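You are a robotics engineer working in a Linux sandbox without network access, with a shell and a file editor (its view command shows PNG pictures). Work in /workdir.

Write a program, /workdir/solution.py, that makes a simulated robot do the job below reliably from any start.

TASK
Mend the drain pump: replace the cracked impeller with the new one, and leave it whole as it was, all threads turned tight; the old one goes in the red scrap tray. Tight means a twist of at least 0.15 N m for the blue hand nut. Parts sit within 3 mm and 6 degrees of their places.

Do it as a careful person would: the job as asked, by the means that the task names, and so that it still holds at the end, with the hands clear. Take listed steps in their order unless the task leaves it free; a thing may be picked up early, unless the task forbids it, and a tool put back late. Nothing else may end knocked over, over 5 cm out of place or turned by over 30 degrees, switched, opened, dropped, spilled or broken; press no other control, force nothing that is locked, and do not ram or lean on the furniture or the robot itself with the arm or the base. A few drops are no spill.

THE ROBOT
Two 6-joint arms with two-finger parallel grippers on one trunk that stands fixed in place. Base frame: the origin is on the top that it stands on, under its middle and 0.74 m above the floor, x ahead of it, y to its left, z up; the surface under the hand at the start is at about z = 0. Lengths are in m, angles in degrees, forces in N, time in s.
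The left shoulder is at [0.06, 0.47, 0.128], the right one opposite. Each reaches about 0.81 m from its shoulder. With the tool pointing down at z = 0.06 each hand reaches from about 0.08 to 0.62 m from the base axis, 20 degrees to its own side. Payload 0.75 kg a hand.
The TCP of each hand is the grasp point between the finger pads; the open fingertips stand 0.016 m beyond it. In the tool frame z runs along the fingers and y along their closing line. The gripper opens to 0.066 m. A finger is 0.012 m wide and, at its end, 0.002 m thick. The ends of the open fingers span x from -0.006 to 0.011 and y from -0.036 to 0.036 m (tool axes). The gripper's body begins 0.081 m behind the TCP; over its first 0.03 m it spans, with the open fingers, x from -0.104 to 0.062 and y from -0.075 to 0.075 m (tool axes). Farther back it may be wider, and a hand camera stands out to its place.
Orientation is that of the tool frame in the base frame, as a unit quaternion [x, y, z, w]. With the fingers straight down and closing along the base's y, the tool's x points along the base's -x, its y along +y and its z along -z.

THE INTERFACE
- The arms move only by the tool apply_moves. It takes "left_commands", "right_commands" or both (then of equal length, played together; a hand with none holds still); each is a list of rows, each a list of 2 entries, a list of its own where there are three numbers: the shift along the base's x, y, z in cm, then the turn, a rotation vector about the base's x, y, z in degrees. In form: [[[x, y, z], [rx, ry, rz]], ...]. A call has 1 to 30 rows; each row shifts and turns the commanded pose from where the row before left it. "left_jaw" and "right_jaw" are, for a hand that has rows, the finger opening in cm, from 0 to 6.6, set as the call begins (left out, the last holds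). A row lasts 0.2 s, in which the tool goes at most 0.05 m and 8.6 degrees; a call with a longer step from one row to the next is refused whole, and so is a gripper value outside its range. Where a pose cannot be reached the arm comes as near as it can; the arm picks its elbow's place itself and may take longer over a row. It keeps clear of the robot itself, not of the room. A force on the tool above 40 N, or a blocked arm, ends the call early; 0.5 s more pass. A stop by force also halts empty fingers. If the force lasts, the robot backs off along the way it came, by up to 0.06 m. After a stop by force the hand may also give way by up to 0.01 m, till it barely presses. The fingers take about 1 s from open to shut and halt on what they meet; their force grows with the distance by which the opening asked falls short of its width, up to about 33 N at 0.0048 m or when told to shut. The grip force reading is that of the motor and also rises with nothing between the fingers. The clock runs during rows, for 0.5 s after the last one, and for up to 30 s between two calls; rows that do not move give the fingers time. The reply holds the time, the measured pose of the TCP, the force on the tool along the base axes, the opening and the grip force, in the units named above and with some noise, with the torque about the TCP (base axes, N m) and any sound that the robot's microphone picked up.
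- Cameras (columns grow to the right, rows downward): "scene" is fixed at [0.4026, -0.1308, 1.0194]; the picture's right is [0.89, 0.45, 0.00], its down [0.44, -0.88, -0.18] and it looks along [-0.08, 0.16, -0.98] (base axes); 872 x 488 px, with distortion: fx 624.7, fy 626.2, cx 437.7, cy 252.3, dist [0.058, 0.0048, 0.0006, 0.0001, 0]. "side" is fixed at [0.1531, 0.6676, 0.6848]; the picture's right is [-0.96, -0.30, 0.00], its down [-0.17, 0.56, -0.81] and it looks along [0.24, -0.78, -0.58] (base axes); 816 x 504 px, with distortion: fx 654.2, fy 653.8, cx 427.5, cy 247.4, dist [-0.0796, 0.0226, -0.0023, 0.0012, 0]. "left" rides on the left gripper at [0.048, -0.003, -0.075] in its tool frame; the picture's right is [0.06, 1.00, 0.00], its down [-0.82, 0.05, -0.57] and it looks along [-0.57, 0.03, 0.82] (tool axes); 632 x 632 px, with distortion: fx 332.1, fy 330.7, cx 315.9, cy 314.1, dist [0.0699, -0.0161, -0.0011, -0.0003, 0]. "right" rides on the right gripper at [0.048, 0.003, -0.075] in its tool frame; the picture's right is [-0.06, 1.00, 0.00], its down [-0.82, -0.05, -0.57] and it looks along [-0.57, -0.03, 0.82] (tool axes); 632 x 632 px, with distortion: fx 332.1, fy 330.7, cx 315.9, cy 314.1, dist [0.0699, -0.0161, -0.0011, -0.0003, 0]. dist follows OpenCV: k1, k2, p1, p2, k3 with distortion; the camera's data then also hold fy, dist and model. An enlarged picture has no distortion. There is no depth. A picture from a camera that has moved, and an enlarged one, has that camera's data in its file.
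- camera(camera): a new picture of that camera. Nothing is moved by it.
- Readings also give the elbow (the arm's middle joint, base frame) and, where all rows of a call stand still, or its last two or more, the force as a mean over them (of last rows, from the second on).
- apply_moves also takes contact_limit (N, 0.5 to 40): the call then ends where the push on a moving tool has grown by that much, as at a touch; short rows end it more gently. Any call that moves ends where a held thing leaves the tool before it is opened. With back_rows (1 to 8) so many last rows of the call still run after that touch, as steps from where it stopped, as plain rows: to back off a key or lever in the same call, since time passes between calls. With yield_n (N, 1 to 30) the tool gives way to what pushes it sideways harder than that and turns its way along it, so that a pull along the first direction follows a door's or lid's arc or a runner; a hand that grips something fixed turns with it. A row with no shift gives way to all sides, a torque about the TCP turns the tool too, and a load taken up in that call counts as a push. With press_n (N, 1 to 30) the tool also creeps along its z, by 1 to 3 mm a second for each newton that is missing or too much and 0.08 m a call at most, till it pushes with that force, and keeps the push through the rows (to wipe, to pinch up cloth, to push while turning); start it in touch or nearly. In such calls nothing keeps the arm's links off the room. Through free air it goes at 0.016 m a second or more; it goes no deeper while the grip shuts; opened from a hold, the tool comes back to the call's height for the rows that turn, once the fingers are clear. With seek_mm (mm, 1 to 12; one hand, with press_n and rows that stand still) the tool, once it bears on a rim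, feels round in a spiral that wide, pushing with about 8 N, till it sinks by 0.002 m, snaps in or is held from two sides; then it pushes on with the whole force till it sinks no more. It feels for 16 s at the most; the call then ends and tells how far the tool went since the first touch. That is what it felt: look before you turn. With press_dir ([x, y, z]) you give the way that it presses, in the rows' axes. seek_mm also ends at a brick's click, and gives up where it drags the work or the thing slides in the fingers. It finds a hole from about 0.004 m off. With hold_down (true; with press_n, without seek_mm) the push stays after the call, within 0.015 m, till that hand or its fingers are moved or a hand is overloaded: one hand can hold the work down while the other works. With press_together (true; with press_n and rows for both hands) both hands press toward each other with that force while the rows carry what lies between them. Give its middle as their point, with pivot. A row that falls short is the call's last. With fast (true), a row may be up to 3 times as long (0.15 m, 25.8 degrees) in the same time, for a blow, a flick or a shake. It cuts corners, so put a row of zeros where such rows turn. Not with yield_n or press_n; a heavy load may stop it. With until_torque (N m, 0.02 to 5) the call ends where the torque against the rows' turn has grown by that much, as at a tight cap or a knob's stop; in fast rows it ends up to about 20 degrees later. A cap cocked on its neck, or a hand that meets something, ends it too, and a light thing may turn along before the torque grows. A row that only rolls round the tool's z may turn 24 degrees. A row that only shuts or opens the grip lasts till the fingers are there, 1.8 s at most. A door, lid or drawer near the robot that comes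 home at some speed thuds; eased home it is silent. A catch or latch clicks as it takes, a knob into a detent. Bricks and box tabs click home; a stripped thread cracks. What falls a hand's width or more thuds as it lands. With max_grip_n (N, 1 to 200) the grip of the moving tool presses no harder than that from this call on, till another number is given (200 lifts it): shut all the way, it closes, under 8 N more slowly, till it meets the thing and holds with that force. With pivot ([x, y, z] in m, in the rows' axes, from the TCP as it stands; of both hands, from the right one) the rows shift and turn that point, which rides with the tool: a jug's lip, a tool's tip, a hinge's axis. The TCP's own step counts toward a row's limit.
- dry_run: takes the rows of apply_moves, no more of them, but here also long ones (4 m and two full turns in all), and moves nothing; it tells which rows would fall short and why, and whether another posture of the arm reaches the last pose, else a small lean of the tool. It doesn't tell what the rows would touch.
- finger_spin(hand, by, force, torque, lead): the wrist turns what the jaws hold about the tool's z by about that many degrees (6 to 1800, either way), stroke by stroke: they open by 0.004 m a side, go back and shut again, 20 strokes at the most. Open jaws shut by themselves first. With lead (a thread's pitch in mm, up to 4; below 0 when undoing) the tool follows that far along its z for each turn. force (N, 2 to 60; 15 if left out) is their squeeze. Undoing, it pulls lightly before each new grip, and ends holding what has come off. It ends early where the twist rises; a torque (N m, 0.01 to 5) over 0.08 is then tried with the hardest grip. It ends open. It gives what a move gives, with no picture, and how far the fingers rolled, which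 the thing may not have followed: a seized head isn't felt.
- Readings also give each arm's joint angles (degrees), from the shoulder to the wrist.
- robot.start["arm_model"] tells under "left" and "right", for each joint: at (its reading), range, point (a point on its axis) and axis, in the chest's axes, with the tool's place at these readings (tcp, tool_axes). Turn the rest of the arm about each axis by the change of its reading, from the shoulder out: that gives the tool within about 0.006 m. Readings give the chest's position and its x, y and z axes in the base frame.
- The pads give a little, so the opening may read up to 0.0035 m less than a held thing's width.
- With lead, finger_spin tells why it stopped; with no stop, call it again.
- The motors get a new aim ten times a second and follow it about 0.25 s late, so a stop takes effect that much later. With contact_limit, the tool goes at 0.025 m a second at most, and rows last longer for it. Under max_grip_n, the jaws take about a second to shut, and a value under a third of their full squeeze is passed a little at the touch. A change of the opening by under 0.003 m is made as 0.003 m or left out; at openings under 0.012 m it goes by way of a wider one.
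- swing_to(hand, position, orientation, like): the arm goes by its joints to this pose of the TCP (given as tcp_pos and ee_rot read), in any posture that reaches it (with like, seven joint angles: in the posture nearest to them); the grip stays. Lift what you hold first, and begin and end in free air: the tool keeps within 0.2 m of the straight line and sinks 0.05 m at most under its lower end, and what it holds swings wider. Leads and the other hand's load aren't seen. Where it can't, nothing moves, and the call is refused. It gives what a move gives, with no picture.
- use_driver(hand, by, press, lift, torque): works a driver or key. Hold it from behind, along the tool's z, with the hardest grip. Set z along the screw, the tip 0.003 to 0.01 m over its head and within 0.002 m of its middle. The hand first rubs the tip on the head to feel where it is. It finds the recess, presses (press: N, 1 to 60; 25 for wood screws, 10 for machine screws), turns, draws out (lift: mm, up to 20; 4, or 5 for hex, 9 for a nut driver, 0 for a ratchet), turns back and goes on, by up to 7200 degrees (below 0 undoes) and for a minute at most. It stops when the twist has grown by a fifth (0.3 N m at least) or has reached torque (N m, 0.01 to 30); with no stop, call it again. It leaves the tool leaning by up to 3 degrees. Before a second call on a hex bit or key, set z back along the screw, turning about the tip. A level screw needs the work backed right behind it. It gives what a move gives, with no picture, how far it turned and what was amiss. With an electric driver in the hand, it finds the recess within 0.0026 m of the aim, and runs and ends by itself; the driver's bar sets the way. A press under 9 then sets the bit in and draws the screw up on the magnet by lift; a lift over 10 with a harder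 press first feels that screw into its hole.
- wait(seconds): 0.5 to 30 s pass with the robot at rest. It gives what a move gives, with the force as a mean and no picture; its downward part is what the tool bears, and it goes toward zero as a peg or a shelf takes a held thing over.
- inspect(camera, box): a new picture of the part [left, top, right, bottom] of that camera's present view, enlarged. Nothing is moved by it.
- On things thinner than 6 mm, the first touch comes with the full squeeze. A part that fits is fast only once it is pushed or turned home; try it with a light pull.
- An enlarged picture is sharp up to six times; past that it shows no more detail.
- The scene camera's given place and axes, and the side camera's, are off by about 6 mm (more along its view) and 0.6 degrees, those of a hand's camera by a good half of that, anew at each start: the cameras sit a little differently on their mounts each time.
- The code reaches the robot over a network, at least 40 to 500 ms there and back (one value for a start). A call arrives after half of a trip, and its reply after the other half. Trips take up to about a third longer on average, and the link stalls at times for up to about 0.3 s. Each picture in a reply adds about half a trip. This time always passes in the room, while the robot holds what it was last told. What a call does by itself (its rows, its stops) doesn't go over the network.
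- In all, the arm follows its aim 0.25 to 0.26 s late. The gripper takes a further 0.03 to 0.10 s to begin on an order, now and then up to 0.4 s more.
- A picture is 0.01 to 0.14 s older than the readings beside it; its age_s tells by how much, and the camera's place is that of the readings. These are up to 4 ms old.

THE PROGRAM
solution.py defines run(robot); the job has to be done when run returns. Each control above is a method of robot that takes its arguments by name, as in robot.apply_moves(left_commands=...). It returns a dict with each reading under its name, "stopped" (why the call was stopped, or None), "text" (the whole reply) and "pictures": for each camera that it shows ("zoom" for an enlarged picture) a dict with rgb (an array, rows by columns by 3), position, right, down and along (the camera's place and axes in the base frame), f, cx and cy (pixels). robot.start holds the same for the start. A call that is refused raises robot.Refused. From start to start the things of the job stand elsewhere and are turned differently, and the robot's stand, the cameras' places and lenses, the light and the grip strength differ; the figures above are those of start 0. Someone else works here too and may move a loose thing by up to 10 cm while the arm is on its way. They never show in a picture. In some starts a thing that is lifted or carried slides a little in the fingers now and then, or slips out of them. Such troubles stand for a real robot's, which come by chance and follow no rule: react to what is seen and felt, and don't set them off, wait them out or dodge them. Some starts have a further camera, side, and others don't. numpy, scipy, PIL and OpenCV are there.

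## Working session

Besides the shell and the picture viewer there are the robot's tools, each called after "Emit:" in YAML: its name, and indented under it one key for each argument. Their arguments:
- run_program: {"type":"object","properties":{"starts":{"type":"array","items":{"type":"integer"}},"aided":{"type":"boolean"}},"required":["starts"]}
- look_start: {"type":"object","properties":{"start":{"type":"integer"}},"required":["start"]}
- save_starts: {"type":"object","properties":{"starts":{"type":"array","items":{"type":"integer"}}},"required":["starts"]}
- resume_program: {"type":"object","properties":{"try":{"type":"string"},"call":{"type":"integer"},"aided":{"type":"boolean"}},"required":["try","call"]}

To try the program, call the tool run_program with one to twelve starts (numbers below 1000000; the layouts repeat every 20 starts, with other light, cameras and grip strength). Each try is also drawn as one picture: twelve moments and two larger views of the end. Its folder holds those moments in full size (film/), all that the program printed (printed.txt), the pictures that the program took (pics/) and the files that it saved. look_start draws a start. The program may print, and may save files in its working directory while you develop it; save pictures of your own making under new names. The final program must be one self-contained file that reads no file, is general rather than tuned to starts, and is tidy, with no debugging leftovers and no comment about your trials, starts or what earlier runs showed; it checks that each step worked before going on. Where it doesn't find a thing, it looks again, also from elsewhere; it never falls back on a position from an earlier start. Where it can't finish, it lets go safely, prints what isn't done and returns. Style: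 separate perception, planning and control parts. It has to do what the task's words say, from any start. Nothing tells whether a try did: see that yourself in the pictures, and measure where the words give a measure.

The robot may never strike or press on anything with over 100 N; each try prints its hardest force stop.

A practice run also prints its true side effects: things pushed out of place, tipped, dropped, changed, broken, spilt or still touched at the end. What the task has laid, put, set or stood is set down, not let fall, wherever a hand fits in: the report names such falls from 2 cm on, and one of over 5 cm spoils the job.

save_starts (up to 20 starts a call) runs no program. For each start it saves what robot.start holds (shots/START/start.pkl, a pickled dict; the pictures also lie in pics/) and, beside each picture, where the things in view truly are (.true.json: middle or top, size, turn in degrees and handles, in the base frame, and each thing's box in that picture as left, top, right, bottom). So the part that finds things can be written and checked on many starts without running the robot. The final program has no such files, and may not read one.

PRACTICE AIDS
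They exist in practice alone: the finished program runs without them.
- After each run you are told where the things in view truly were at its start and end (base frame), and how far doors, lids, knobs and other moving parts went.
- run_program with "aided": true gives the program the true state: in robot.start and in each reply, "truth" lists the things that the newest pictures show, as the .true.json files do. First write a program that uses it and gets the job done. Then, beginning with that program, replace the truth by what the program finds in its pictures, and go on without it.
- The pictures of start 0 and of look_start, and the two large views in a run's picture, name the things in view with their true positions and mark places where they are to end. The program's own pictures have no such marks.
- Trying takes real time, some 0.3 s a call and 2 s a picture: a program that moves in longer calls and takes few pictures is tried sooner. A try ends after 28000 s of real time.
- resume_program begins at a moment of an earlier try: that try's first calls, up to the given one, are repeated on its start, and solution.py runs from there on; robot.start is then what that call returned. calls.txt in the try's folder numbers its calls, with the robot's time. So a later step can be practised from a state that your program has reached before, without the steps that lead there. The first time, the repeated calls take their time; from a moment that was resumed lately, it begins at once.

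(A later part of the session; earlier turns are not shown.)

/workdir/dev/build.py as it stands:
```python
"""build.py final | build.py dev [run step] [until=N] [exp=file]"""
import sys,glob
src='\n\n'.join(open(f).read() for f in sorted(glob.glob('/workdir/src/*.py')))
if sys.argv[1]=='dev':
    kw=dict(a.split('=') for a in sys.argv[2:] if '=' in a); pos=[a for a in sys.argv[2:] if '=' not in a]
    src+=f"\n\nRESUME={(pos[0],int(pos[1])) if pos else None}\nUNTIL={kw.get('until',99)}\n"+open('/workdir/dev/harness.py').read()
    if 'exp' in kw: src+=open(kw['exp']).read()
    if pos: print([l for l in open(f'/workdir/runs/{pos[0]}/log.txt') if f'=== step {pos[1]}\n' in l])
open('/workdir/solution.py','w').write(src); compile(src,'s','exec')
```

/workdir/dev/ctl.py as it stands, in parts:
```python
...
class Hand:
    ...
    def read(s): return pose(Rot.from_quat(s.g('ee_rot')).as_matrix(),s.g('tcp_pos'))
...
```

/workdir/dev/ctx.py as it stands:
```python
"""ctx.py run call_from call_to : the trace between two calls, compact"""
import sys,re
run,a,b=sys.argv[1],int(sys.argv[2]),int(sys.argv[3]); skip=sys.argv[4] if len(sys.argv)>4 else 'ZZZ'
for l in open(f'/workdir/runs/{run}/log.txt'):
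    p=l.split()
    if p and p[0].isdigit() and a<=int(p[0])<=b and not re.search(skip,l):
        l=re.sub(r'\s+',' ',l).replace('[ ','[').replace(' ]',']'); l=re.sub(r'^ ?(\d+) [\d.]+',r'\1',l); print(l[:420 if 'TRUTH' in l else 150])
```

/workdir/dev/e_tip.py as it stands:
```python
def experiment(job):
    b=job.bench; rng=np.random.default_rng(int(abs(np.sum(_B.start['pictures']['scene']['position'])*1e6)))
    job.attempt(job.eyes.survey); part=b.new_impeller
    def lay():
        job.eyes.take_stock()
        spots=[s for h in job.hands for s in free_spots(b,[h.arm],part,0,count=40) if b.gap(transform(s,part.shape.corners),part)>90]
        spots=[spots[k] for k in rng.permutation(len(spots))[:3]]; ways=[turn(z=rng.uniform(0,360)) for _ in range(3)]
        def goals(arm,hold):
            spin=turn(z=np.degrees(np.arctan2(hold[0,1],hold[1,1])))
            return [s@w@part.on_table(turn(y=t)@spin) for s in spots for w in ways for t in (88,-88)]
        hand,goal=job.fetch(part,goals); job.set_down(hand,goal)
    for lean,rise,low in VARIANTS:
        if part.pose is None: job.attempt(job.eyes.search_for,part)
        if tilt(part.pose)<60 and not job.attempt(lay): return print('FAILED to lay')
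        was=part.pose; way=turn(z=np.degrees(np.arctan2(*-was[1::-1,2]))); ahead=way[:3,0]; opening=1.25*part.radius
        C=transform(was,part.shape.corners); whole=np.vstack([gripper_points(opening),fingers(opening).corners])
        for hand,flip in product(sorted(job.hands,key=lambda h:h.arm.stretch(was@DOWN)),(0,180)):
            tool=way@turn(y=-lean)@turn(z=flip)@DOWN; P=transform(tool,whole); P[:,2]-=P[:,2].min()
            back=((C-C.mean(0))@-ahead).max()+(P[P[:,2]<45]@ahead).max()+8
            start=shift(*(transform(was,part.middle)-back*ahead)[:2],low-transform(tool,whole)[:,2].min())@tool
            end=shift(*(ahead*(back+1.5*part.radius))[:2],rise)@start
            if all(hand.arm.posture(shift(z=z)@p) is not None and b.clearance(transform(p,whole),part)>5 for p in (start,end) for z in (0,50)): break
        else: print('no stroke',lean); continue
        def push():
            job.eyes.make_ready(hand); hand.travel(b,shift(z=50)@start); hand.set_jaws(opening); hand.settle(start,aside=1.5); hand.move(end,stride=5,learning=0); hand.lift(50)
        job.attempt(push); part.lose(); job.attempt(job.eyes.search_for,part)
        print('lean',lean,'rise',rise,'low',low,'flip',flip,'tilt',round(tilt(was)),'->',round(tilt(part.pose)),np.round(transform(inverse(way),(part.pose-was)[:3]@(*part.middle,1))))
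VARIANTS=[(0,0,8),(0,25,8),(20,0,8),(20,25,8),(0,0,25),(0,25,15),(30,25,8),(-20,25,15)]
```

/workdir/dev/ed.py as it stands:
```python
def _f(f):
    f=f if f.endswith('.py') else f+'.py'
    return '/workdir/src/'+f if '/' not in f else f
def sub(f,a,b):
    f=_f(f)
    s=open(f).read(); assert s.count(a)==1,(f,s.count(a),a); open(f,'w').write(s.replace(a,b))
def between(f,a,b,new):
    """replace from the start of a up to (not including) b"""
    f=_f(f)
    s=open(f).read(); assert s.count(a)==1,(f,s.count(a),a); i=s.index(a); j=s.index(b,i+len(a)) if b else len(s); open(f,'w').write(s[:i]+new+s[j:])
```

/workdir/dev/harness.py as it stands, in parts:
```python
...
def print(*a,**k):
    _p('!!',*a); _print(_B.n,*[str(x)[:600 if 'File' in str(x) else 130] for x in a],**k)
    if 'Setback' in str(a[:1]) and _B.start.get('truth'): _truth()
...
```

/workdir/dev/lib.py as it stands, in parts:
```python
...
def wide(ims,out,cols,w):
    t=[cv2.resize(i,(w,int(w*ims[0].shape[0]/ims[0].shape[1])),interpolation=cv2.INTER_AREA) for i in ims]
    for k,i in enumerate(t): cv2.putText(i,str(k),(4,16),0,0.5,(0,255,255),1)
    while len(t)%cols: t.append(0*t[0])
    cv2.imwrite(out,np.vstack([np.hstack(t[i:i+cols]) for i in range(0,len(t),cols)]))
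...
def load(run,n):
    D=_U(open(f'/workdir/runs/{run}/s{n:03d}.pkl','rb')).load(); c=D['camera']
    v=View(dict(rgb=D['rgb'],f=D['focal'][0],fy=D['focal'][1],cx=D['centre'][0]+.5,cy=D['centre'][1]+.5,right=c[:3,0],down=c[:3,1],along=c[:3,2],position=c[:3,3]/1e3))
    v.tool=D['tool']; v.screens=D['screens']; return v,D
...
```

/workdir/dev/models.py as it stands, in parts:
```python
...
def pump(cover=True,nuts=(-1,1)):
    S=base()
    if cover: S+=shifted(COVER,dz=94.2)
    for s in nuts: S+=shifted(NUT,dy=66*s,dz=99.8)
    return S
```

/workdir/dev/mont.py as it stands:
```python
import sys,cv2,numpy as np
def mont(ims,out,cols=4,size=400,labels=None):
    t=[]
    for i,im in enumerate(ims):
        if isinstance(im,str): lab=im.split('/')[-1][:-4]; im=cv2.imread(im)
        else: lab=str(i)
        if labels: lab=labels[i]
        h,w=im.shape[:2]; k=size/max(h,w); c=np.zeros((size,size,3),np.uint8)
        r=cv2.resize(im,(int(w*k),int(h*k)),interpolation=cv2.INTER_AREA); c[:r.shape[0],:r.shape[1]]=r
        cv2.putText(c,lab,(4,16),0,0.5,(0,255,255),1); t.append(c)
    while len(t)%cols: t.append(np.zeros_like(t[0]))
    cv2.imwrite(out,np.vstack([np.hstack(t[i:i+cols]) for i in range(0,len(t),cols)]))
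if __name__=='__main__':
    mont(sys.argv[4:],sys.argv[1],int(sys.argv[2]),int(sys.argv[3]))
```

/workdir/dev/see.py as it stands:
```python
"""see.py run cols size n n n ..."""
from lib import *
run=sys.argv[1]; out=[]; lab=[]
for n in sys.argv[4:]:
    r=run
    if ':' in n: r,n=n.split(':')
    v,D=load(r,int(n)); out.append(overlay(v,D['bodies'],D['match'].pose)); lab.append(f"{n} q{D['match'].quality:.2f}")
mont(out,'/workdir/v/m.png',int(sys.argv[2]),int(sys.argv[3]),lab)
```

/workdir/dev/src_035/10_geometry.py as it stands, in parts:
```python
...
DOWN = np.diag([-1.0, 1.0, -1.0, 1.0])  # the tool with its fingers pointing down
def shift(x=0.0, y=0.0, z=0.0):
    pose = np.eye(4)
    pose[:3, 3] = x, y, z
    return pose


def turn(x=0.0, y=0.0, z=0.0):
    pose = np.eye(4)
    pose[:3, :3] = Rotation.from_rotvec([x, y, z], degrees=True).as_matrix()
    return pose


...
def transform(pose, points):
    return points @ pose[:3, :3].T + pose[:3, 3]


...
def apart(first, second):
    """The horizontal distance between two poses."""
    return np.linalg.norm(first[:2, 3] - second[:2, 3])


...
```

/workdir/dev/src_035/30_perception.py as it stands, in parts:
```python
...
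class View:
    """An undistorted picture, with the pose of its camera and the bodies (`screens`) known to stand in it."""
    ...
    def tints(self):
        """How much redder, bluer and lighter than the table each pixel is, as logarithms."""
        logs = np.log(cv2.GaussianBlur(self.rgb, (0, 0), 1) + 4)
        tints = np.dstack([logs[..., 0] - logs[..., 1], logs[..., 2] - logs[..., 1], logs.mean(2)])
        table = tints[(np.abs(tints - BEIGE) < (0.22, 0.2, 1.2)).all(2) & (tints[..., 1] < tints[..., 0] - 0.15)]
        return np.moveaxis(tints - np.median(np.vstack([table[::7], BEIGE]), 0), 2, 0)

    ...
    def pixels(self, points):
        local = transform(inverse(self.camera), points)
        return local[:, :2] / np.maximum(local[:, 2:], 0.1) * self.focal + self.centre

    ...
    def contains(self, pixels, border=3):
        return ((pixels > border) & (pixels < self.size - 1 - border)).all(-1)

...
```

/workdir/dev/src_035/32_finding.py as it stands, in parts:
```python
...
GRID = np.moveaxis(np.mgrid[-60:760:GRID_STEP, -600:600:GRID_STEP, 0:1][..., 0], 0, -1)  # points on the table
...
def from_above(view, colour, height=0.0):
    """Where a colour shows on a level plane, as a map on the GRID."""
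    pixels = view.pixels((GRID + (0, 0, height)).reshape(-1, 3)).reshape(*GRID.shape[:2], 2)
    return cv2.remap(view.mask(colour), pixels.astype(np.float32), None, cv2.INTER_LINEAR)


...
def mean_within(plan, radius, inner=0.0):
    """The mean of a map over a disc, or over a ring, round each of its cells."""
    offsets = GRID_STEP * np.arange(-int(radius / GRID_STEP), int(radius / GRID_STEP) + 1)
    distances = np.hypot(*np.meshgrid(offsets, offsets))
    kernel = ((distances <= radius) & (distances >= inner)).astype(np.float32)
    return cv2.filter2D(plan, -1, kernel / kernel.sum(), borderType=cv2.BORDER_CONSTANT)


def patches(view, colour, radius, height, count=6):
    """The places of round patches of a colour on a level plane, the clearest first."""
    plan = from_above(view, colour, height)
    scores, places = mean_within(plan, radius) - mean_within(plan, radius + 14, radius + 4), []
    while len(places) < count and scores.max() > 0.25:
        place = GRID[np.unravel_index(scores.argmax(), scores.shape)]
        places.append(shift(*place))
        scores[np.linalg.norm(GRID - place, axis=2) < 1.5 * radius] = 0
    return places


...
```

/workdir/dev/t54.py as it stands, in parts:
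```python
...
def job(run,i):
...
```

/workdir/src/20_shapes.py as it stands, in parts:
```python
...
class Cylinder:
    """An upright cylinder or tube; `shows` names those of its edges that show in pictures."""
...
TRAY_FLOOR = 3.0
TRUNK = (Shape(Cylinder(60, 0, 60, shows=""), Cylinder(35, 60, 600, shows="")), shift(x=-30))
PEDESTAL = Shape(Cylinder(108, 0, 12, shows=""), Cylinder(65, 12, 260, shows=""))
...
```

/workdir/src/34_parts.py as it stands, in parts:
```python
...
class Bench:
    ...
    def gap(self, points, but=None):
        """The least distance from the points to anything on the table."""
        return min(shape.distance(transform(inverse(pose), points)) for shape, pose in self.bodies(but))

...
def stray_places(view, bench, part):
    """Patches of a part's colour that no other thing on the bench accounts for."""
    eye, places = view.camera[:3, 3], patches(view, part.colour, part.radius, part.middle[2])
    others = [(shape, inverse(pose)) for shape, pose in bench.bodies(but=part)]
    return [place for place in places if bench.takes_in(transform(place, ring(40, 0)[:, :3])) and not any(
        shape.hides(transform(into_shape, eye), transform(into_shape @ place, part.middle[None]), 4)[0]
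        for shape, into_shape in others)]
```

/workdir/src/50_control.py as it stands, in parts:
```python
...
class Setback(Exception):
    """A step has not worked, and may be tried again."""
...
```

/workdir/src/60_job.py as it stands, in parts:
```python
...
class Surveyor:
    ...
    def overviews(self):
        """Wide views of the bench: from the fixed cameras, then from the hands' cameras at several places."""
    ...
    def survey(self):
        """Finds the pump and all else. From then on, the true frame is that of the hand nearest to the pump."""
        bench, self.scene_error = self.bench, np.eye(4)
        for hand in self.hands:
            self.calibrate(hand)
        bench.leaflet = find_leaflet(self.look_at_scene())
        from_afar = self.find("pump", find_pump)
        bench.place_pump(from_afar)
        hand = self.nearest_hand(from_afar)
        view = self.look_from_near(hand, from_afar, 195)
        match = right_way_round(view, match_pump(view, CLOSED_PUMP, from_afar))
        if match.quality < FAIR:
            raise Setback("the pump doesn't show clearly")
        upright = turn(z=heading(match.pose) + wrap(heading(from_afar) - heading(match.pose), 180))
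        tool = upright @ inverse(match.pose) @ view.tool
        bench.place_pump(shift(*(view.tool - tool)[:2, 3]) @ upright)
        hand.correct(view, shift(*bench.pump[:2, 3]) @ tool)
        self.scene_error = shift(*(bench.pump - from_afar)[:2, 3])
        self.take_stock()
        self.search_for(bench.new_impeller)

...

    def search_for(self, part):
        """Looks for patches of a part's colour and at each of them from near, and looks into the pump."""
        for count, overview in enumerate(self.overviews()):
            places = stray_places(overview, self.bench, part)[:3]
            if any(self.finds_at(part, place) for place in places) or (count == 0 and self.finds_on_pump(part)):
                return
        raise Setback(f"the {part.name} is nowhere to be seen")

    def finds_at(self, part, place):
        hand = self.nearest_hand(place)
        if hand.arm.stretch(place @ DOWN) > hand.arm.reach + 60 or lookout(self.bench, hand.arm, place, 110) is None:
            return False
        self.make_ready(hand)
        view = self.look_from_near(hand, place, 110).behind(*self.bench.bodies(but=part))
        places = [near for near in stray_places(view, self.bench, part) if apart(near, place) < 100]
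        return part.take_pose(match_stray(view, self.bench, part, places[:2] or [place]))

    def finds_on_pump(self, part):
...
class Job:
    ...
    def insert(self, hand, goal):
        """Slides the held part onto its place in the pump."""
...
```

```bash
cd /workdir && ls runs | tail -4 && python3 dev/ctx.py 040_start94 30 112 'step miss|corr|settle|PUMP|> (make_ready|align|look_from)' | cut -c1-200 | head -70
```

```text
039_start88
039_start97
040_start82
040_start94
32 > fetch new impeller 
32 > reach_for new impeller 
32 plan ('left', '[150.7 -43.6 29.7] lean[36.8 -0.] yaw0', '->', '[375.4 439.9 32.7] lean[-42.6 0.4] yaw-0', False) 
34 travel left [150.7 -43.6 74.7] lean[36.8 -0.] yaw0 miss [-0.5 -2.7 0.9] bias [-0.1 -1.3 -0.2 -0.5 -0.4 0.] 
36 search#9 IMPELLER 1 q=0.05 n=190 d [2.1 -14.5 -2.6] [0. 0.1 3.4] at [158. -58.1 -1.8] 
36 search#10 IMPELLER 1 q=0.06 n=157 d [-3.4 -16.6 -6.5] [-0.2 -0. 32.1] at [152.5 -60.2 -13.7] 
36 !! Setback: the new impeller isn't where it was. 
37 TRUTH [('impeller', [113, -89, 14], -172.0, 0), ('ff sieve', [180, 100, 103], -90.0, 0), ('mp cover', [180, 100, 121], -90.0, 0), ('hand nut', [180, 166, 113], -90.0, 0), ('hand nut', [180, 34, 113
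37 > free_hands 
42 travel left [290. 470.1 300.] lean[0. 0.] yaw0 miss [2.6 1.1 -4.2] bias [-0.1 -0.7 -0.3 0.1 0.2 -0.2] 
42 > take_stock 
45 > fetch new impeller 
45 > reach_for new impeller 
45 > search_for new impeller 
46 > finds_at new impeller 
48 travel right [168.1 31.2 195.] lean[0. 0.] yaw78 miss [-0.6 1.8 2.] bias [-0.1 -0.9 -1.1 0. 0.2 -0.4] 
51 travel right [98. -86. 110.] lean[0. 0.] yaw0 miss [-0.1 1.3 -0.1] bias [0.2 -0.8 -0.4 -0. 0.4 0.3] 
52 search#12 IMPELLER 1 q=0.95 n=231 d [3.8 -1.6 6.] [-0.1 -0.2 37.3] at [115.8 -85.6 1.] 
52 search#13 IMPELLER 1 q=0.95 n=231 d [3.8 -1.6 -3.8] [-0.1 -0.2 37.3] at [115.8 -85.6 1.2] 
52 search#14 IMPELLER 1 q=0.82 n=124 d [10.1 -1.2 -13.3] [1.1 5.5 -7.8] at [112.2 -85.2 5.] 
52 search#15 IMPELLER 1 q=0.82 n=124 d [10.1 -1.2 -23.4] [-1.6 5.9 -5.7] at [112.2 -85.2 4.9] 
52 plan ('left', '[120.8 -84.2 26.2] lean[-35.6 -9.5] yaw15', '->', '[353. 410.6 32.5] lean[25.6 34.1] yaw53', False) 
54 travel right [290. -469.9 300.] lean[0. 0.] yaw0 miss [1.2 -0.5 -3.] bias [0.5 -0.5 -0.1 -0.1 -0.2 0.3] 
56 travel left [164. 105.1 195.] lean[0. 0.] yaw0 miss [-0.7 -2.5 -0.7] bias [-0.1 -1.7 -0.3 0.1 0.2 -0.1] 
59 travel left [120.8 -84.2 71.2] lean[-35.6 -9.5] yaw15 miss [-0.1 -0.5 2.2] bias [-0.2 -1.4 -0.1 0.5 -0.2 -0.4] 
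61 search#17 IMPELLER 1 q=0.92 n=212 d [0.6 -0.4 2.4] [-0.4 0.1 -0.5] at [116.5 -86. 3.4] 
64 search#18 IMPELLER 1 q=0.92 n=171 d [-0.1 -0.2 -0.2] [-0.5 0.3 0.1] at [116.4 -86.2 3.3] 
65 > pick_up new impeller 
69 search#19 IMPELLER 1 q=0.85 n=138 d [0.2 -0.1 -0.4] [-0.2 0.2 0.3] at [-11.5 -0.1 22.3] 
69 > set_down left w=14.8 
71 travel left [353.3 411.2 77.8] lean[25.8 33.9] yaw53 miss [3.4 0.2 -0.8] bias [-0.1 -0.7 -0.2 -0.6 -0.1 -0.2] 
72 search#20 IMPELLER 1 q=0.74 n=141 d [-0.3 0.1 1.] [-1.7 4.2 2.8] at [-11.8 0.1 23.3] 
80 > let_go 
83 > search_for new impeller 
85 travel left [290. 470.1 300.] lean[0. 0.] yaw0 miss [2.5 0.4 -2.2] bias [0.1 -0.5 -0.5 0.2 0.2 -0.2] 
86 > finds_on_pump new impeller 
88 travel left [164. 105.1 205.3] lean[0. 0.] yaw0 miss [-1.6 -0.7 1.6] bias [0.1 -0.9 -0.9 0.2 0.4 0.] 
89 search#22 IMPELLER 1 q=0.44 n=47 d [12.8 0.9 33.8] [3.5 23.3 9.2] at [196.9 106. 111.8] 
92 travel left [170. 170. 300.] lean[0. 0.] yaw0 miss [-0.6 0.2 -0.1] bias [0.4 -0.6 -1. 0.1 0.5 0.3] 
95 travel left [300. 230. 300.] lean[0. 0.] yaw-90 miss [0.6 -0.2 2.4] bias [-0. -1. -0.5 -0. 0.1 -0.] 
98 travel left [300. 150. 300.] lean[0. 0.] yaw170 miss [0.4 -0.9 0.2] bias [-0.1 -1.3 -0.6 -0.1 0.2 -0.3] 
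102 travel left [290. 470.1 300.] lean[0. 0.] yaw0 miss [1.1 1.8 -3.1] bias [-0.4 -0.5 -0.3 0.2 0.1 -0.4] 
104 travel right [170. -170. 300.] lean[0. 0.] yaw0 miss [-0.9 -0.6 4.3] bias [-0.3 -1.1 -0.1 0.2 -0.2 -0.1] 
107 travel right [300. -230. 300.] lean[0. 0.] yaw90 miss [-0.9 -1.6 3.2] bias [0. -0.9 -0.3 0.1 -0.2 -0.2] 
110 travel right [300. -150. 300.] lean[0. 0.] yaw-170 miss [-1.3 -0.9 1.6] bias [0.1 -1.1 -0.8 -0.1 0.3 -0.2] 
111 !! Setback: the new impeller is nowhere to be seen. 
112 TRUTH [('impeller', [359, 403, 14], 91.0, 132), ('ff sieve', [180, 100, 103], -90.0, 0), ('mp cover', [180, 100, 121], -90.0, 0), ('hand nut', [180, 166, 113], -90.0, 0), ('hand nut', [180, 34, 11
112 > free_hands 
```

```bash
cd /workdir && ls runs/040_start94/pics | grep png | sed -n 14,34p | tr '\n' ' '; python3 - <<'E'
import sys,json; sys.path.insert(0,'dev')
from lib import *
ims=[]
for f in sorted(glob.glob('runs/040_start94/pics/*_zoom.png'))[:40]:
    J=json.load(open(f[:-4]+'.json')); im=cv2.imread(f)
    try: v=View({**J,'rgb':im[...,::-1]})
    except Exception as e: print(J.keys()); break
    p=v.pixels(np.array([[359,403,14.]]))[0]
    n=int(os.path.basename(f)[:3])
    if n<85 or not v.contains(p[None])[0]: continue
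    c=p.astype(int); t=v.tints[:,c[1]-2:c[1]+3,c[0]-2:c[0]+3].mean((1,2))
    plan=from_above(v,is_white,13); sc=mean_within(plan,26)-mean_within(plan,40,30); near=np.linalg.norm(GRID-(359,403,0),axis=2)<30
    print(n,v.camera[:3,3].round(),p.round(),t.round(2),sc[near].max().round(2))
    im=cv2.copyMakeBorder(im,80,80,80,80,0); ims.append(im[c[1]:c[1]+160,c[0]:c[0]+160])
    if len(ims)==6: break
wide(ims,'/workdir/v/m.png',6,220)
E
```

```text
023_zoom.png 024_zoom.png 028_zoom.png 031_zoom.png 035_zoom.png 036_zoom.png 037_zoom.png 042_zoom.png 043_zoom.png 051_zoom.png 052_zoom.png 053_zoom.png 054_zoom.png 058_zoom.png 062_zoom.png 069_zoom.png 073_zoom.png 077_zoom.png 082_zoom.png 086_zoom.png 103_zoom.png 86 [300. 345.  92.] [250.  45.] [ 0.01 -0.04 -0.21] 0.0
103 [  74. -257. 1004.] [472.  64.] [-0.07  0.1  -0.06] 0.34
106 [115. 107. 285.] [617. 339.] [-0.01 -0.01 -1.31] 0.0
111 [122. 173. 377.] [512. 291.] [-0.01  0.02  0.07] 0.02
118 [347. 136. 376.] [ 46. 134.] [-0.01  0.04  0.06] 0.23
129 [ 286. -281.  376.] [302. 475.] [ 0.   -0.   -0.17] 0.09
```

View /workdir/v/m.png

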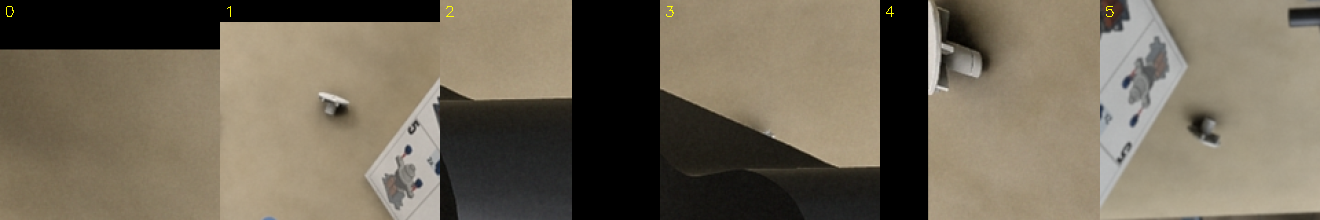

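```bash
cd /workdir && cat > /tmp/p7.py <<'E'
from ed import *
sub('32_finding','def patches(view, colour, radius, height, count=6):','def patches(view, colour, radius, height, count=30):')
sub('32_finding','scores.max() > 0.25:','scores.max() > 0.18:')
E
PYTHONPATH=dev python3 /tmp/p7.py && python3 - <<'E'
import sys,json,time; sys.path.insert(0,'dev')
from t54 import *
j=job('037_start94',1); b=j.bench
f='runs/040_start94/pics/103_zoom.png'; J=json.load(open(f[:-4]+'.json')); v=View({**J,'rgb':cv2.imread(f)[...,::-1]})
P=patches(v,is_white,26,13); print(len(P),[k for k,p in enumerate(P) if apart(p,shift(359,403))<40])
t=time.process_time(); print([p[:2,3] for p in stray_places(v,b,b.new_impeller)],time.process_time()-t)
E
sed -i 's/^VARIANTS=.*/VARIANTS=[(20,25,8),(0,25,8),(30,25,8),(0,25,15),(0,35,8),(-20,25,15),(20,35,8),(0,0,25)]/; s/part.shape.corners),part)>90\]/part.shape.corners),part)>90 and s[0,3]>200 and abs(s[1,3])<380]/' dev/e_tip.py && python3 dev/build.py dev exp=dev/e_tip.py
```

```text
30 [23]
[array([366., 422.])] 0.132735873
```

Emit:
run_program:
  starts: [82,94]
  aided: true

```text
start 82: the program ran to its end; ended at 38 s after 24 calls; force stops 0; side effects: none; picture: runs/041_start82/film.png
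truly, at the start (base frame, m): new impeller middle [0.097, -0.111, 0.014], turned 160.0 degrees; fluff sieve middle [0.28, 0.05, 0.103], turned -90.0 degrees; pump cover middle [0.28, 0.05, 0.121], turned -90.0 degrees; blue hand nut middle [0.28, 0.116, 0.113], turned -90.0 degrees; blue hand nut middle [0.28, -0.016, 0.113], turned -90.0 degrees; red scrap tray top [0.28, -0.29, 0.003], turned -90.0 degrees; red scrap tray middle [0.28, -0.29, 0.018], turned -90.0 degrees; leaflet middle [0.66, 0.093, 0.133], turned -88.0 degrees
truly, at the end (base frame, m): new impeller middle [0.097, -0.111, 0.014], turned 160.0 degrees; fluff sieve middle [0.28, 0.05, 0.103], turned -90.0 degrees; pump cover middle [0.28, 0.05, 0.121], turned -90.0 degrees; blue hand nut middle [0.28, 0.116, 0.113], turned -90.0 degrees; blue hand nut middle [0.28, -0.016, 0.113], turned -90.0 degrees; red scrap tray top [0.28, -0.29, 0.003], turned -90.0 degrees; red scrap tray middle [0.28, -0.29, 0.018], turned -90.0 degrees; leaflet middle [0.66, 0.093, 0.133], turned -88.0 degrees
24 no stroke 20
24 no stroke 0
24 no stroke 30
24 no stroke 0
24 no stroke 0
24 no stroke -20
24 no stroke 20
24 no stroke 0

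start 94: the program ran to its end; ended at 381 s after 269 calls; force stops 0; side effects: none; picture: runs/041_start94/film.png
truly, at the start (base frame, m): new impeller middle [0.152, -0.047, 0.014], turned -173.0 degrees; fluff sieve middle [0.18, 0.1, 0.103], turned -90.0 degrees; pump cover middle [0.18, 0.1, 0.121], turned -90.0 degrees; blue hand nut middle [0.18, 0.166, 0.113], turned -90.0 degrees; blue hand nut middle [0.18, 0.034, 0.113], turned -90.0 degrees; red scrap tray top [0.18, -0.24, 0.003], turned -90.0 degrees; leaflet middle [0.512, 0.081, 0.133], turned -78.0 degrees; red scrap tray middle [0.18, -0.24, 0.018], turned -90.0 degrees
truly, at the end (base frame, m): new impeller middle [0.134, -0.096, 0.014], turned -123.0 degrees; fluff sieve middle [0.18, 0.1, 0.103], turned -90.0 degrees; pump cover middle [0.18, 0.1, 0.121], turned -90.0 degrees; blue hand nut middle [0.18, 0.166, 0.113], turned -90.0 degrees; blue hand nut middle [0.18, 0.034, 0.113], turned -90.0 degrees; red scrap tray top [0.18, -0.24, 0.003], turned -90.0 degrees; red scrap tray middle [0.18, -0.24, 0.018], turned -90.0 degrees; leaflet middle [0.512, 0.081, 0.133], turned -78.0 degrees
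46 Setback: no hand could take the new impeller to its place from where it lay.
80 Setback: no hand could take the new impeller to its place from where it lay.
115 Setback: no hand could take the new impeller to its place from where it lay.
144 Setback: no hand could take the new impeller to its place from where it lay.
179 Setback: no hand could take the new impeller to its place from where it lay.
208 Setback: no hand could take the new impeller to its place from where it lay.
239 Setback: no hand could take the new impeller to its place from where it lay.
268 Setback: no hand could take the new impeller to its place from where it lay.
269 FAILED to lay
```

```bash
cd /workdir && python3 dev/ctx.py 041_start82 17 24 'step miss|corr|settle|PUMP|> (make_ready|align|look_from)' | cut -c1-200 | head -24; echo; python3 dev/ctx.py 041_start94 17 46 'step miss|corr|settle|PUMP|> (make_ready|align|look_from)' | cut -c1-200 | head -30; python3 dev/see.py 041_start82 4 380 $(grep -o 'search#[0-9]* IMPELLER' runs/041_start82/log.txt | grep -o '[0-9]*' | tail -4)
```

```text
17 travel left [290. 470. 300.] lean[0. 0.] yaw0 miss [0.8 0.7 -3.5] bias [-0.2 -0.5 -0.4 0.1 0.1 -0.2] 
20 > search_for new impeller 
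21 > finds_on_pump new impeller 
23 travel left [258.7 52.8 205.3] lean[0. 0.] yaw0 miss [-0.1 -1. -1.2] bias [0.1 -1.2 -0.5 -0.2 -0.1 0.] 
24 search#6 IMPELLER 1 q=0.83 n=26 d [-13.9 -6.1 9.5] [-2.9 -8.8 8.1] at [264.8 46.7 87.5] 
24 search#7 IMPELLER 1 q=0.48 n=113 d [-5. 18. -11.4] [-0.7 -3.7 24.4] at [257. 76. 83.6] 
24 search#8 IMPELLER 1 q=0.56 n=50 d [17.4 -5.1 -0.5] [0.4 -2. 4.8] at [279.4 52.9 104.5] 
24 search#9 IMPELLER 1 q=0.68 n=56 d [21.6 -8.8 7.1] [18.7 10.9 26.9] at [273.8 49.2 125.4] 
24 search#10 IMPELLER 1 q=0.64 n=60 d [21.6 -8.8 -2.8] [-1.5 2.1 48.] at [273.7 49.2 125.5] 
24 !! no stroke 20 
24 !! no stroke 0 
24 !! no stroke 30 
24 !! no stroke 0 
24 !! no stroke 0 
24 !! no stroke -20 
24 !! no stroke 20 
24 !! no stroke 0 

17 travel left [290. 470.1 300.] lean[0. 0.] yaw0 miss [1.3 3. -3.4] bias [-0.1 -0.1 -1. -0.1 0.2 0.] 
20 > search_for new impeller 
21 > finds_at new impeller 
23 travel right [168.1 31.2 195.] lean[0. 0.] yaw78 miss [-0.9 -0.3 -2.4] bias [0.1 -0.8 -1.4 -0. 0.4 0.] 
26 travel right [151.6 -63.5 110.] lean[0. 0.] yaw77 miss [0.2 -1.1 -1.1] bias [-0. -1.3 0.2 0.1 -0.4 0.1] 
27 search#5 IMPELLER 1 q=0.88 n=232 d [1.9 2.6 6.2] [0.5 0. 36.6] at [155.9 -43.4 1.2] 
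27 search#6 IMPELLER 1 q=0.88 n=232 d [1.9 2.5 -3.5] [0.4 0.1 36.6] at [155.9 -43.5 1.5] 
27 search#7 IMPELLER 1 q=0.81 n=124 d [10.6 -0.5 -14.1] [-2.9 3.6 71.2] at [154.8 -46.5 4.2] 
27 search#8 IMPELLER 1 q=0.81 n=124 d [10.6 -0.5 -24.] [-2. 4. 69.7] at [154.7 -46.5 4.3] 
27 > take_stock 
29 travel right [290. -469.9 300.] lean[0. 0.] yaw0 miss [1.9 -3.3 -4.] bias [-0.8 -0.7 -0.4 0.1 0.5 -0.4] 
32 > fetch new impeller 
32 > reach_for new impeller 
32 plan None 
32 > nudge new impeller 
34 travel right [191.2 -16.6 90.2] lean[0. 28.6] yaw30 miss [-1.4 1. 1.5] bias [-0.2 -1.1 -0.4 0.8 -0.2 -0.7] 
46 !! Setback: no hand could take the new impeller to its place from where it lay. 
```

View /workdir/v/m.png

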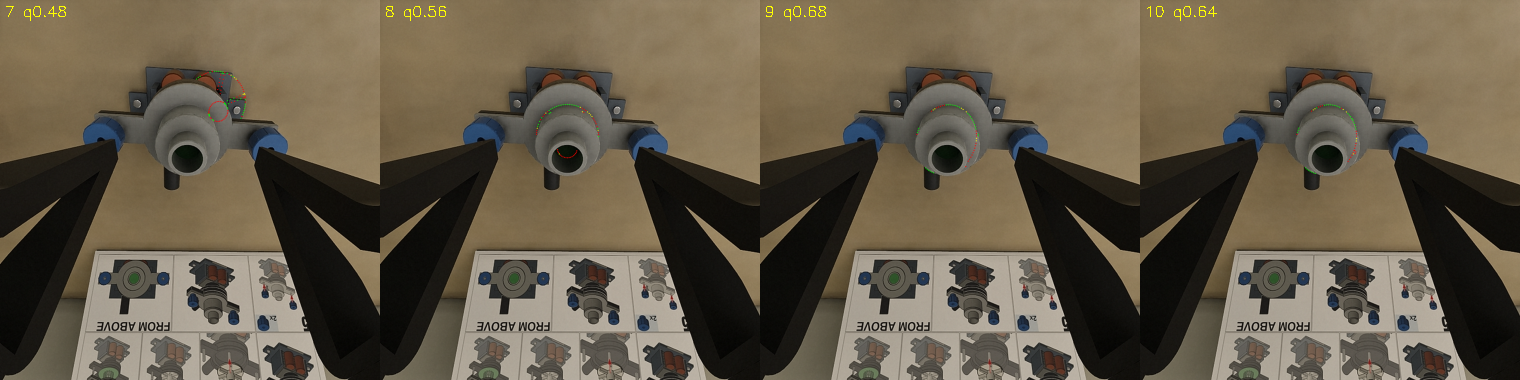

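```bash
cd /workdir && ls runs/041_start82/pics | grep png | tr '\n' ' '; python3 - <<'E'
import sys,json,time; sys.path.insert(0,'dev')
from t54 import *
j=job('037_start82',1); b=j.bench; ims=[]
for run in ('041_start82','040_start82'):
  for f in sorted(glob.glob(f'runs/{run}/pics/*_zoom.png'))[:14]:
    J=json.load(open(f[:-4]+'.json')); im=cv2.imread(f); v=View({**J,'rgb':im[...,::-1]})
    if v.camera[2,3]<900: continue
    P=patches(v,is_white,26,13); k=[k for k,p in enumerate(P) if apart(p,shift(97,-111))<40]
    plan=from_above(v,is_white,13); sc=mean_within(plan,26)-mean_within(plan,40,30); near=np.linalg.norm(GRID-(97,-111,0),axis=2)<30
    print(f[-30:],v.camera[:3,3].round(),len(P),k,[P[i][:2,3] for i in k],sc[near].max().round(2),[p[:2,3] for p in stray_places(v,b,b.new_impeller)]); last=im
  ims.append(last)
wide(ims,'/workdir/v/m.png',2,700)
E
```

```text
000_left.png 000_right.png 000_scene.png 000_side.png 001_zoom.png 002_zoom.png 006_zoom.png 009_zoom.png 013_zoom.png 014_zoom.png 018_zoom.png 022_zoom.png 023_zoom.png 024_zoom.png 025_zoom.png 029_zoom.png /041_start82/pics/013_zoom.png [ -91.  117. 1091.] 30 [0] [array([  98., -112.])] 1.0 []
/041_start82/pics/014_zoom.png [ -91.  117. 1091.] 30 [0] [array([  98., -112.])] 1.0 []
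/041_start82/pics/022_zoom.png [ -91.  117. 1091.] 30 [0] [array([  98., -112.])] 1.0 []
/041_start82/pics/025_zoom.png [ -91.  117. 1091.] 30 [0] [array([  98., -112.])] 1.0 []
/040_start82/pics/013_zoom.png [ -91.  117. 1091.] 30 [0] [array([  98., -112.])] 1.0 []
/040_start82/pics/014_zoom.png [ -91.  117. 1091.] 30 [0] [array([  98., -112.])] 1.0 []
/040_start82/pics/022_zoom.png [ -91.  117. 1091.] 30 [0] [array([  98., -112.])] 1.0 []
/040_start82/pics/025_zoom.png [ -91.  117. 1091.] 30 [0] [array([  98., -112.])] 1.0 []
/040_start82/pics/030_zoom.png [799.  43. 937.] 30 [0] [array([ 106., -112.])] 0.97 [array([ 106., -112.])]
```

View /workdir/v/m.png

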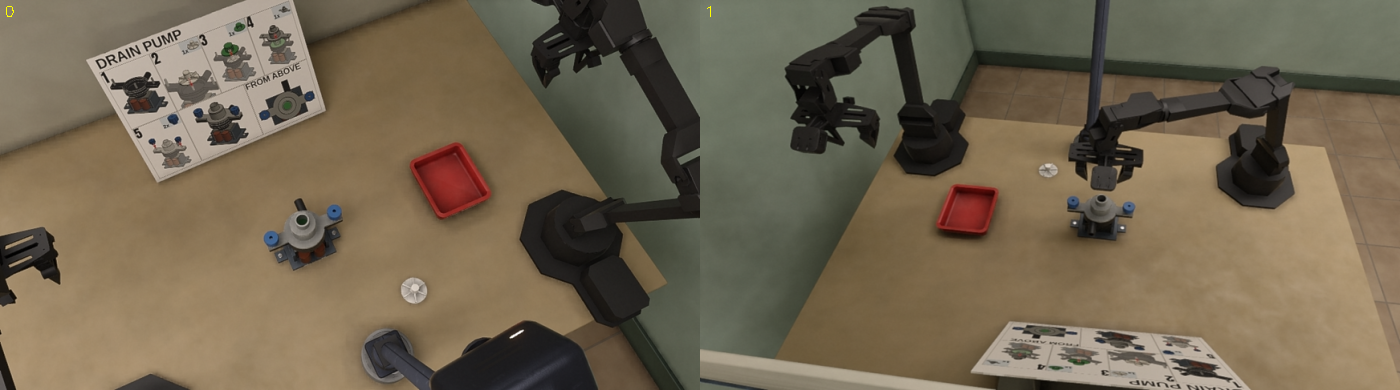

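```bash
cd /workdir && cat > /tmp/p8.py <<'E'
from ed import *
sub('20_shapes','Cylinder(35, 60, 600, shows="")','Cylinder(35, 60, 460, shows="")')
sub('60_job','self.search_for(bench.new_impeller)','self.search_for(bench.new_impeller, on_pump=False)')
between('60_job','    def search_for(self, part):','    def finds_at(','''    def search_for(self, part, on_pump=True):
        """Looks for patches of a part's colour and at each of them from near, and looks into the pump."""
        for count, overview in enumerate(self.overviews()):
            if any(self.finds_at(part, place) for place in stray_places(overview, self.bench, part)[:3]):
                return
            if count == 0 and on_pump and self.finds_on_pump(part):
                return
        raise Setback(f"the {part.name} is nowhere to be seen")

''')
s=open('/workdir/dev/e_tip.py').read()
a=s.index("        spots=[s for h"); b=s.index("        def goals")
s=s[:a]+"""        spots=[shift(rng.uniform(180,420),rng.uniform(-350,350)) for _ in range(300)]
        spots=[s for s in spots if b.gap(transform(s,part.shape.corners),part)>70][:6]; ways=[turn(z=rng.uniform(0,360)) for _ in range(4)]
"""+s[b:]
open('/workdir/dev/e_tip.py','w').write(s)
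E
PYTHONPATH=dev python3 /tmp/p8.py && python3 dev/build.py dev exp=dev/e_tip.py
```

```text
(no output)
```

Emit:
run_program:
  starts: [82,94]
  aided: true

```text
start 82: the program ran to its end; ended at 164 s after 94 calls; force stops 0; side effects: none; picture: runs/042_start82/film.png
truly, at the start (base frame, m): new impeller middle [0.097, -0.111, 0.014], turned 160.0 degrees; fluff sieve middle [0.28, 0.05, 0.103], turned -90.0 degrees; pump cover middle [0.28, 0.05, 0.121], turned -90.0 degrees; blue hand nut middle [0.28, 0.116, 0.113], turned -90.0 degrees; blue hand nut middle [0.28, -0.016, 0.113], turned -90.0 degrees; red scrap tray top [0.28, -0.29, 0.003], turned -90.0 degrees; red scrap tray middle [0.28, -0.29, 0.018], turned -90.0 degrees; leaflet middle [0.66, 0.093, 0.133], turned -88.0 degrees
truly, at the end (base frame, m): new impeller middle [0.234, 0.158, 0.014], turned 81.0 degrees; fluff sieve middle [0.28, 0.05, 0.103], turned -90.0 degrees; pump cover middle [0.28, 0.05, 0.121], turned -90.0 degrees; blue hand nut middle [0.28, 0.116, 0.113], turned -90.0 degrees; blue hand nut middle [0.28, -0.016, 0.113], turned -90.0 degrees; red scrap tray top [0.28, -0.29, 0.003], turned -90.0 degrees; red scrap tray middle [0.28, -0.29, 0.018], turned -90.0 degrees; leaflet middle [0.66, 0.093, 0.133], turned -88.0 degrees
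82 lean 20 rise 25 low 8 flip 0 tilt 132 -> 132 [ 15. -13.   1.]
82 no stroke 0
82 no stroke 30
94 lean 0 rise 25 low 15 flip 0 tilt 132 -> 132 [46.  0.  1.]
94 no stroke 0
94 no stroke -20
94 no stroke 20
94 no stroke 0

start 94: the program ran to its end; ended at 384 s after 263 calls; force stops 0; side effects: none; picture: runs/042_start94/film.png
truly, at the start (base frame, m): new impeller middle [0.152, -0.047, 0.014], turned -173.0 degrees; fluff sieve middle [0.18, 0.1, 0.103], turned -90.0 degrees; pump cover middle [0.18, 0.1, 0.121], turned -90.0 degrees; blue hand nut middle [0.18, 0.166, 0.113], turned -90.0 degrees; blue hand nut middle [0.18, 0.034, 0.113], turned -90.0 degrees; red scrap tray top [0.18, -0.24, 0.003], turned -90.0 degrees; leaflet middle [0.512, 0.081, 0.133], turned -78.0 degrees; red scrap tray middle [0.18, -0.24, 0.018], turned -90.0 degrees
truly, at the end (base frame, m): new impeller middle [0.378, -0.279, 0.014], turned 150.0 degrees; fluff sieve middle [0.18, 0.1, 0.103], turned -90.0 degrees; pump cover middle [0.18, 0.1, 0.121], turned -90.0 degrees; blue hand nut middle [0.18, 0.166, 0.113], turned -90.0 degrees; blue hand nut middle [0.18, 0.034, 0.113], turned -90.0 degrees; red scrap tray top [0.18, -0.24, 0.003], turned -90.0 degrees; red scrap tray middle [0.18, -0.24, 0.018], turned -90.0 degrees; leaflet middle [0.512, 0.081, 0.133], turned -78.0 degrees
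81 lean 20 rise 25 low 8 flip 0 tilt 131 -> 132 [29.  1. -1.]
95 lean 0 rise 25 low 8 flip 0 tilt 132 -> 132 [53.  1. -0.]
111 lean 30 rise 25 low 8 flip 0 tilt 132 -> 0 [ 52. -10.  -1.]
163 lean 0 rise 25 low 15 flip 0 tilt 133 -> 133 [42.  3.  0.]
176 lean 0 rise 35 low 8 flip 0 tilt 133 -> 133 [37.  2. -0.]
189 lean -20 rise 25 low 15 flip 0 tilt 133 -> 133 [40.  1. -0.]
207 lean 20 rise 35 low 8 flip 0 tilt 133 -> 0 [55.  3. -0.]
263 lean 0 rise 0 low 25 flip 0 tilt 133 -> 133 [51.  0. -0.]
```

```bash
cd /workdir && python3 - <<'E'
s=open('dev/e_tip.py').read()
s=s.replace("for lean,rise,low in VARIANTS:","for lean,rise,low,flips in VARIANTS:").replace("was@DOWN)),(0,180)):","was@DOWN)),flips):")
s=s.replace("ways=[turn(z=rng.uniform(0,360)) for _ in range(4)]","ways=[turn(z=rng.uniform(0,360)) for _ in range(4)]")
s=s.replace("for s in spots for w in ways for t in (88,-88)]","for s in spots for w in ways for t in (88,-88) if b.gap(np.array([(s[0,3],s[1,3],10)+k*(w@turn(y=t))[:3,2] for k in (-90,-45,60,120)]),part)>60]")
s=s.replace(">70][:6]",">70][:14]")
s=s[:s.index('VARIANTS=[')]+"VARIANTS=[(30,30,12,(0,180)),(30,35,8,(180,0)),(40,30,12,(180,0)),(40,35,8,(0,180)),(20,35,10,(0,180)),(30,35,10,(0,180))]\n"
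open('dev/e_tip.py','w').write(s)
E
python3 dev/build.py dev exp=dev/e_tip.py
```

```text
(no output)
```

Emit:
run_program:
  starts: [88,91,94,97]
  aided: true

```text
start 88: the program ran to its end; ended at 152 s after 84 calls; force stops 0; side effects: none; picture: runs/043_start88/film.png
truly, at the start (base frame, m): new impeller middle [0.1, 0.106, 0.014], turned -21.0 degrees; fluff sieve middle [0.23, 0.1, 0.103], turned -90.0 degrees; pump cover middle [0.23, 0.1, 0.121], turned -90.0 degrees; blue hand nut middle [0.23, 0.166, 0.113], turned -90.0 degrees; blue hand nut middle [0.23, 0.034, 0.113], turned -90.0 degrees; red scrap tray top [0.23, -0.24, 0.003], turned -90.0 degrees; leaflet middle [0.48, 0.2, 0.133], turned -104.0 degrees; red scrap tray middle [0.23, -0.24, 0.018], turned -90.0 degrees
truly, at the end (base frame, m): new impeller middle [0.427, -0.096, 0.014], turned 67.0 degrees; fluff sieve middle [0.23, 0.1, 0.103], turned -90.0 degrees; pump cover middle [0.23, 0.1, 0.121], turned -90.0 degrees; blue hand nut middle [0.23, 0.166, 0.113], turned -90.0 degrees; blue hand nut middle [0.23, 0.034, 0.113], turned -90.0 degrees; red scrap tray top [0.23, -0.24, 0.003], turned -90.0 degrees; red scrap tray middle [0.23, -0.24, 0.018], turned -90.0 degrees; leaflet middle [0.48, 0.2, 0.133], turned -104.0 degrees
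84 lean 30 rise 30 low 12 flip 180 tilt 132 -> 132 [35. 13.  0.]
84 no stroke 30
84 no stroke 40
84 no stroke 40
84 no stroke 20
84 no stroke 30

start 91: the program ran to its end; ended at 267 s after 141 calls; force stops 0; side effects: none; picture: runs/043_start91/film.png
truly, at the start (base frame, m): new impeller middle [0.155, 0.133, 0.014], turned 165.0 degrees; fluff sieve middle [0.28, 0.1, 0.103], turned -90.0 degrees; pump cover middle [0.28, 0.1, 0.121], turned -90.0 degrees; blue hand nut middle [0.28, 0.166, 0.113], turned -90.0 degrees; blue hand nut middle [0.28, 0.034, 0.113], turned -90.0 degrees; red scrap tray top [0.28, -0.24, 0.003], turned -90.0 degrees; red scrap tray middle [0.28, -0.24, 0.018], turned -90.0 degrees; leaflet middle [0.62, -0.031, 0.133], turned -79.0 degrees
truly, at the end (base frame, m): new impeller middle [0.358, 0.226, 0.014], turned -156.0 degrees; fluff sieve middle [0.28, 0.1, 0.103], turned -90.0 degrees; pump cover middle [0.28, 0.1, 0.121], turned -90.0 degrees; blue hand nut middle [0.28, 0.166, 0.113], turned -90.0 degrees; blue hand nut middle [0.28, 0.034, 0.113], turned -90.0 degrees; red scrap tray top [0.28, -0.24, 0.003], turned -90.0 degrees; red scrap tray middle [0.28, -0.24, 0.018], turned -90.0 degrees; leaflet middle [0.62, -0.031, 0.133], turned -79.0 degrees
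77 lean 30 rise 30 low 12 flip 0 tilt 132 -> 0 [51. -2. -2.]
117 no stroke 30
117 no stroke 40
117 no stroke 40
129 lean 20 rise 35 low 10 flip 0 tilt 138 -> 133 [41.  1. -0.]
141 lean 30 rise 35 low 10 flip 0 tilt 133 -> 0 [53. -2. -0.]

start 94: the program ran to its end; ended at 782 s after 459 calls; force stops 0; side effects: none; picture: runs/043_start94/film.png
truly, at the start (base frame, m): new impeller middle [0.152, -0.047, 0.014], turned -173.0 degrees; fluff sieve middle [0.18, 0.1, 0.103], turned -90.0 degrees; pump cover middle [0.18, 0.1, 0.121], turned -90.0 degrees; blue hand nut middle [0.18, 0.166, 0.113], turned -90.0 degrees; blue hand nut middle [0.18, 0.034, 0.113], turned -90.0 degrees; red scrap tray top [0.18, -0.24, 0.003], turned -90.0 degrees; leaflet middle [0.512, 0.081, 0.133], turned -78.0 degrees; red scrap tray middle [0.18, -0.24, 0.018], turned -90.0 degrees
truly, at the end (base frame, m): new impeller middle [0.586, -0.335, 0.014], turned -74.0 degrees; fluff sieve middle [0.18, 0.1, 0.103], turned -90.0 degrees; pump cover middle [0.18, 0.1, 0.121], turned -90.0 degrees; blue hand nut middle [0.18, 0.166, 0.113], turned -90.0 degrees; blue hand nut middle [0.18, 0.034, 0.113], turned -90.0 degrees; red scrap tray top [0.18, -0.24, 0.003], turned -90.0 degrees; red scrap tray middle [0.18, -0.24, 0.018], turned -90.0 degrees; leaflet middle [0.512, 0.081, 0.133], turned -78.0 degrees
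84 lean 30 rise 30 low 12 flip 0 tilt 132 -> 0 [59. -6. -2.]
141 lean 30 rise 35 low 8 flip 180 tilt 137 -> 0 [ 72. -12.  -1.]
202 Setback: the new impeller is nowhere to be seen.
238 Setback: no hand could take the new impeller to its place from where it lay.
279 Setback: the new impeller is nowhere to be seen.
315 Setback: the new impeller is nowhere to be seen.
351 Setback: the new impeller is nowhere to be seen.
387 Setback: the new impeller is nowhere to be seen.
423 Setback: no hand could take the new impeller to its place from where it lay.
458 Setback: the new impeller is nowhere to be seen.
459 FAILED to lay

start 97: the program ran to its end; ended at 192 s after 116 calls; force stops 0; side effects: none; picture: runs/043_start97/film.png
truly, at the start (base frame, m): new impeller middle [0.305, -0.084, 0.014], turned -148.0 degrees; fluff sieve middle [0.23, 0.1, 0.103], turned -90.0 degrees; pump cover middle [0.23, 0.1, 0.121], turned -90.0 degrees; blue hand nut middle [0.23, 0.166, 0.113], turned -90.0 degrees; blue hand nut middle [0.23, 0.034, 0.113], turned -90.0 degrees; red scrap tray top [0.23, -0.24, 0.003], turned -90.0 degrees; red scrap tray middle [0.23, -0.24, 0.018], turned -90.0 degrees; leaflet middle [0.549, 0.016, 0.133], turned -72.0 degrees
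truly, at the end (base frame, m): new impeller middle [0.42, -0.245, 0.014], turned 132.0 degrees; fluff sieve middle [0.23, 0.1, 0.103], turned -90.0 degrees; pump cover middle [0.23, 0.1, 0.121], turned -90.0 degrees; blue hand nut middle [0.23, 0.166, 0.113], turned -90.0 degrees; blue hand nut middle [0.23, 0.034, 0.113], turned -90.0 degrees; red scrap tray top [0.23, -0.24, 0.003], turned -90.0 degrees; red scrap tray middle [0.23, -0.24, 0.018], turned -90.0 degrees; leaflet middle [0.549, 0.016, 0.133], turned -72.0 degrees
75 lean 30 rise 30 low 12 flip 0 tilt 134 -> 0 [58.  5. -0.]
116 no stroke 30
116 no stroke 40
116 no stroke 40
116 no stroke 20
116 no stroke 30
```

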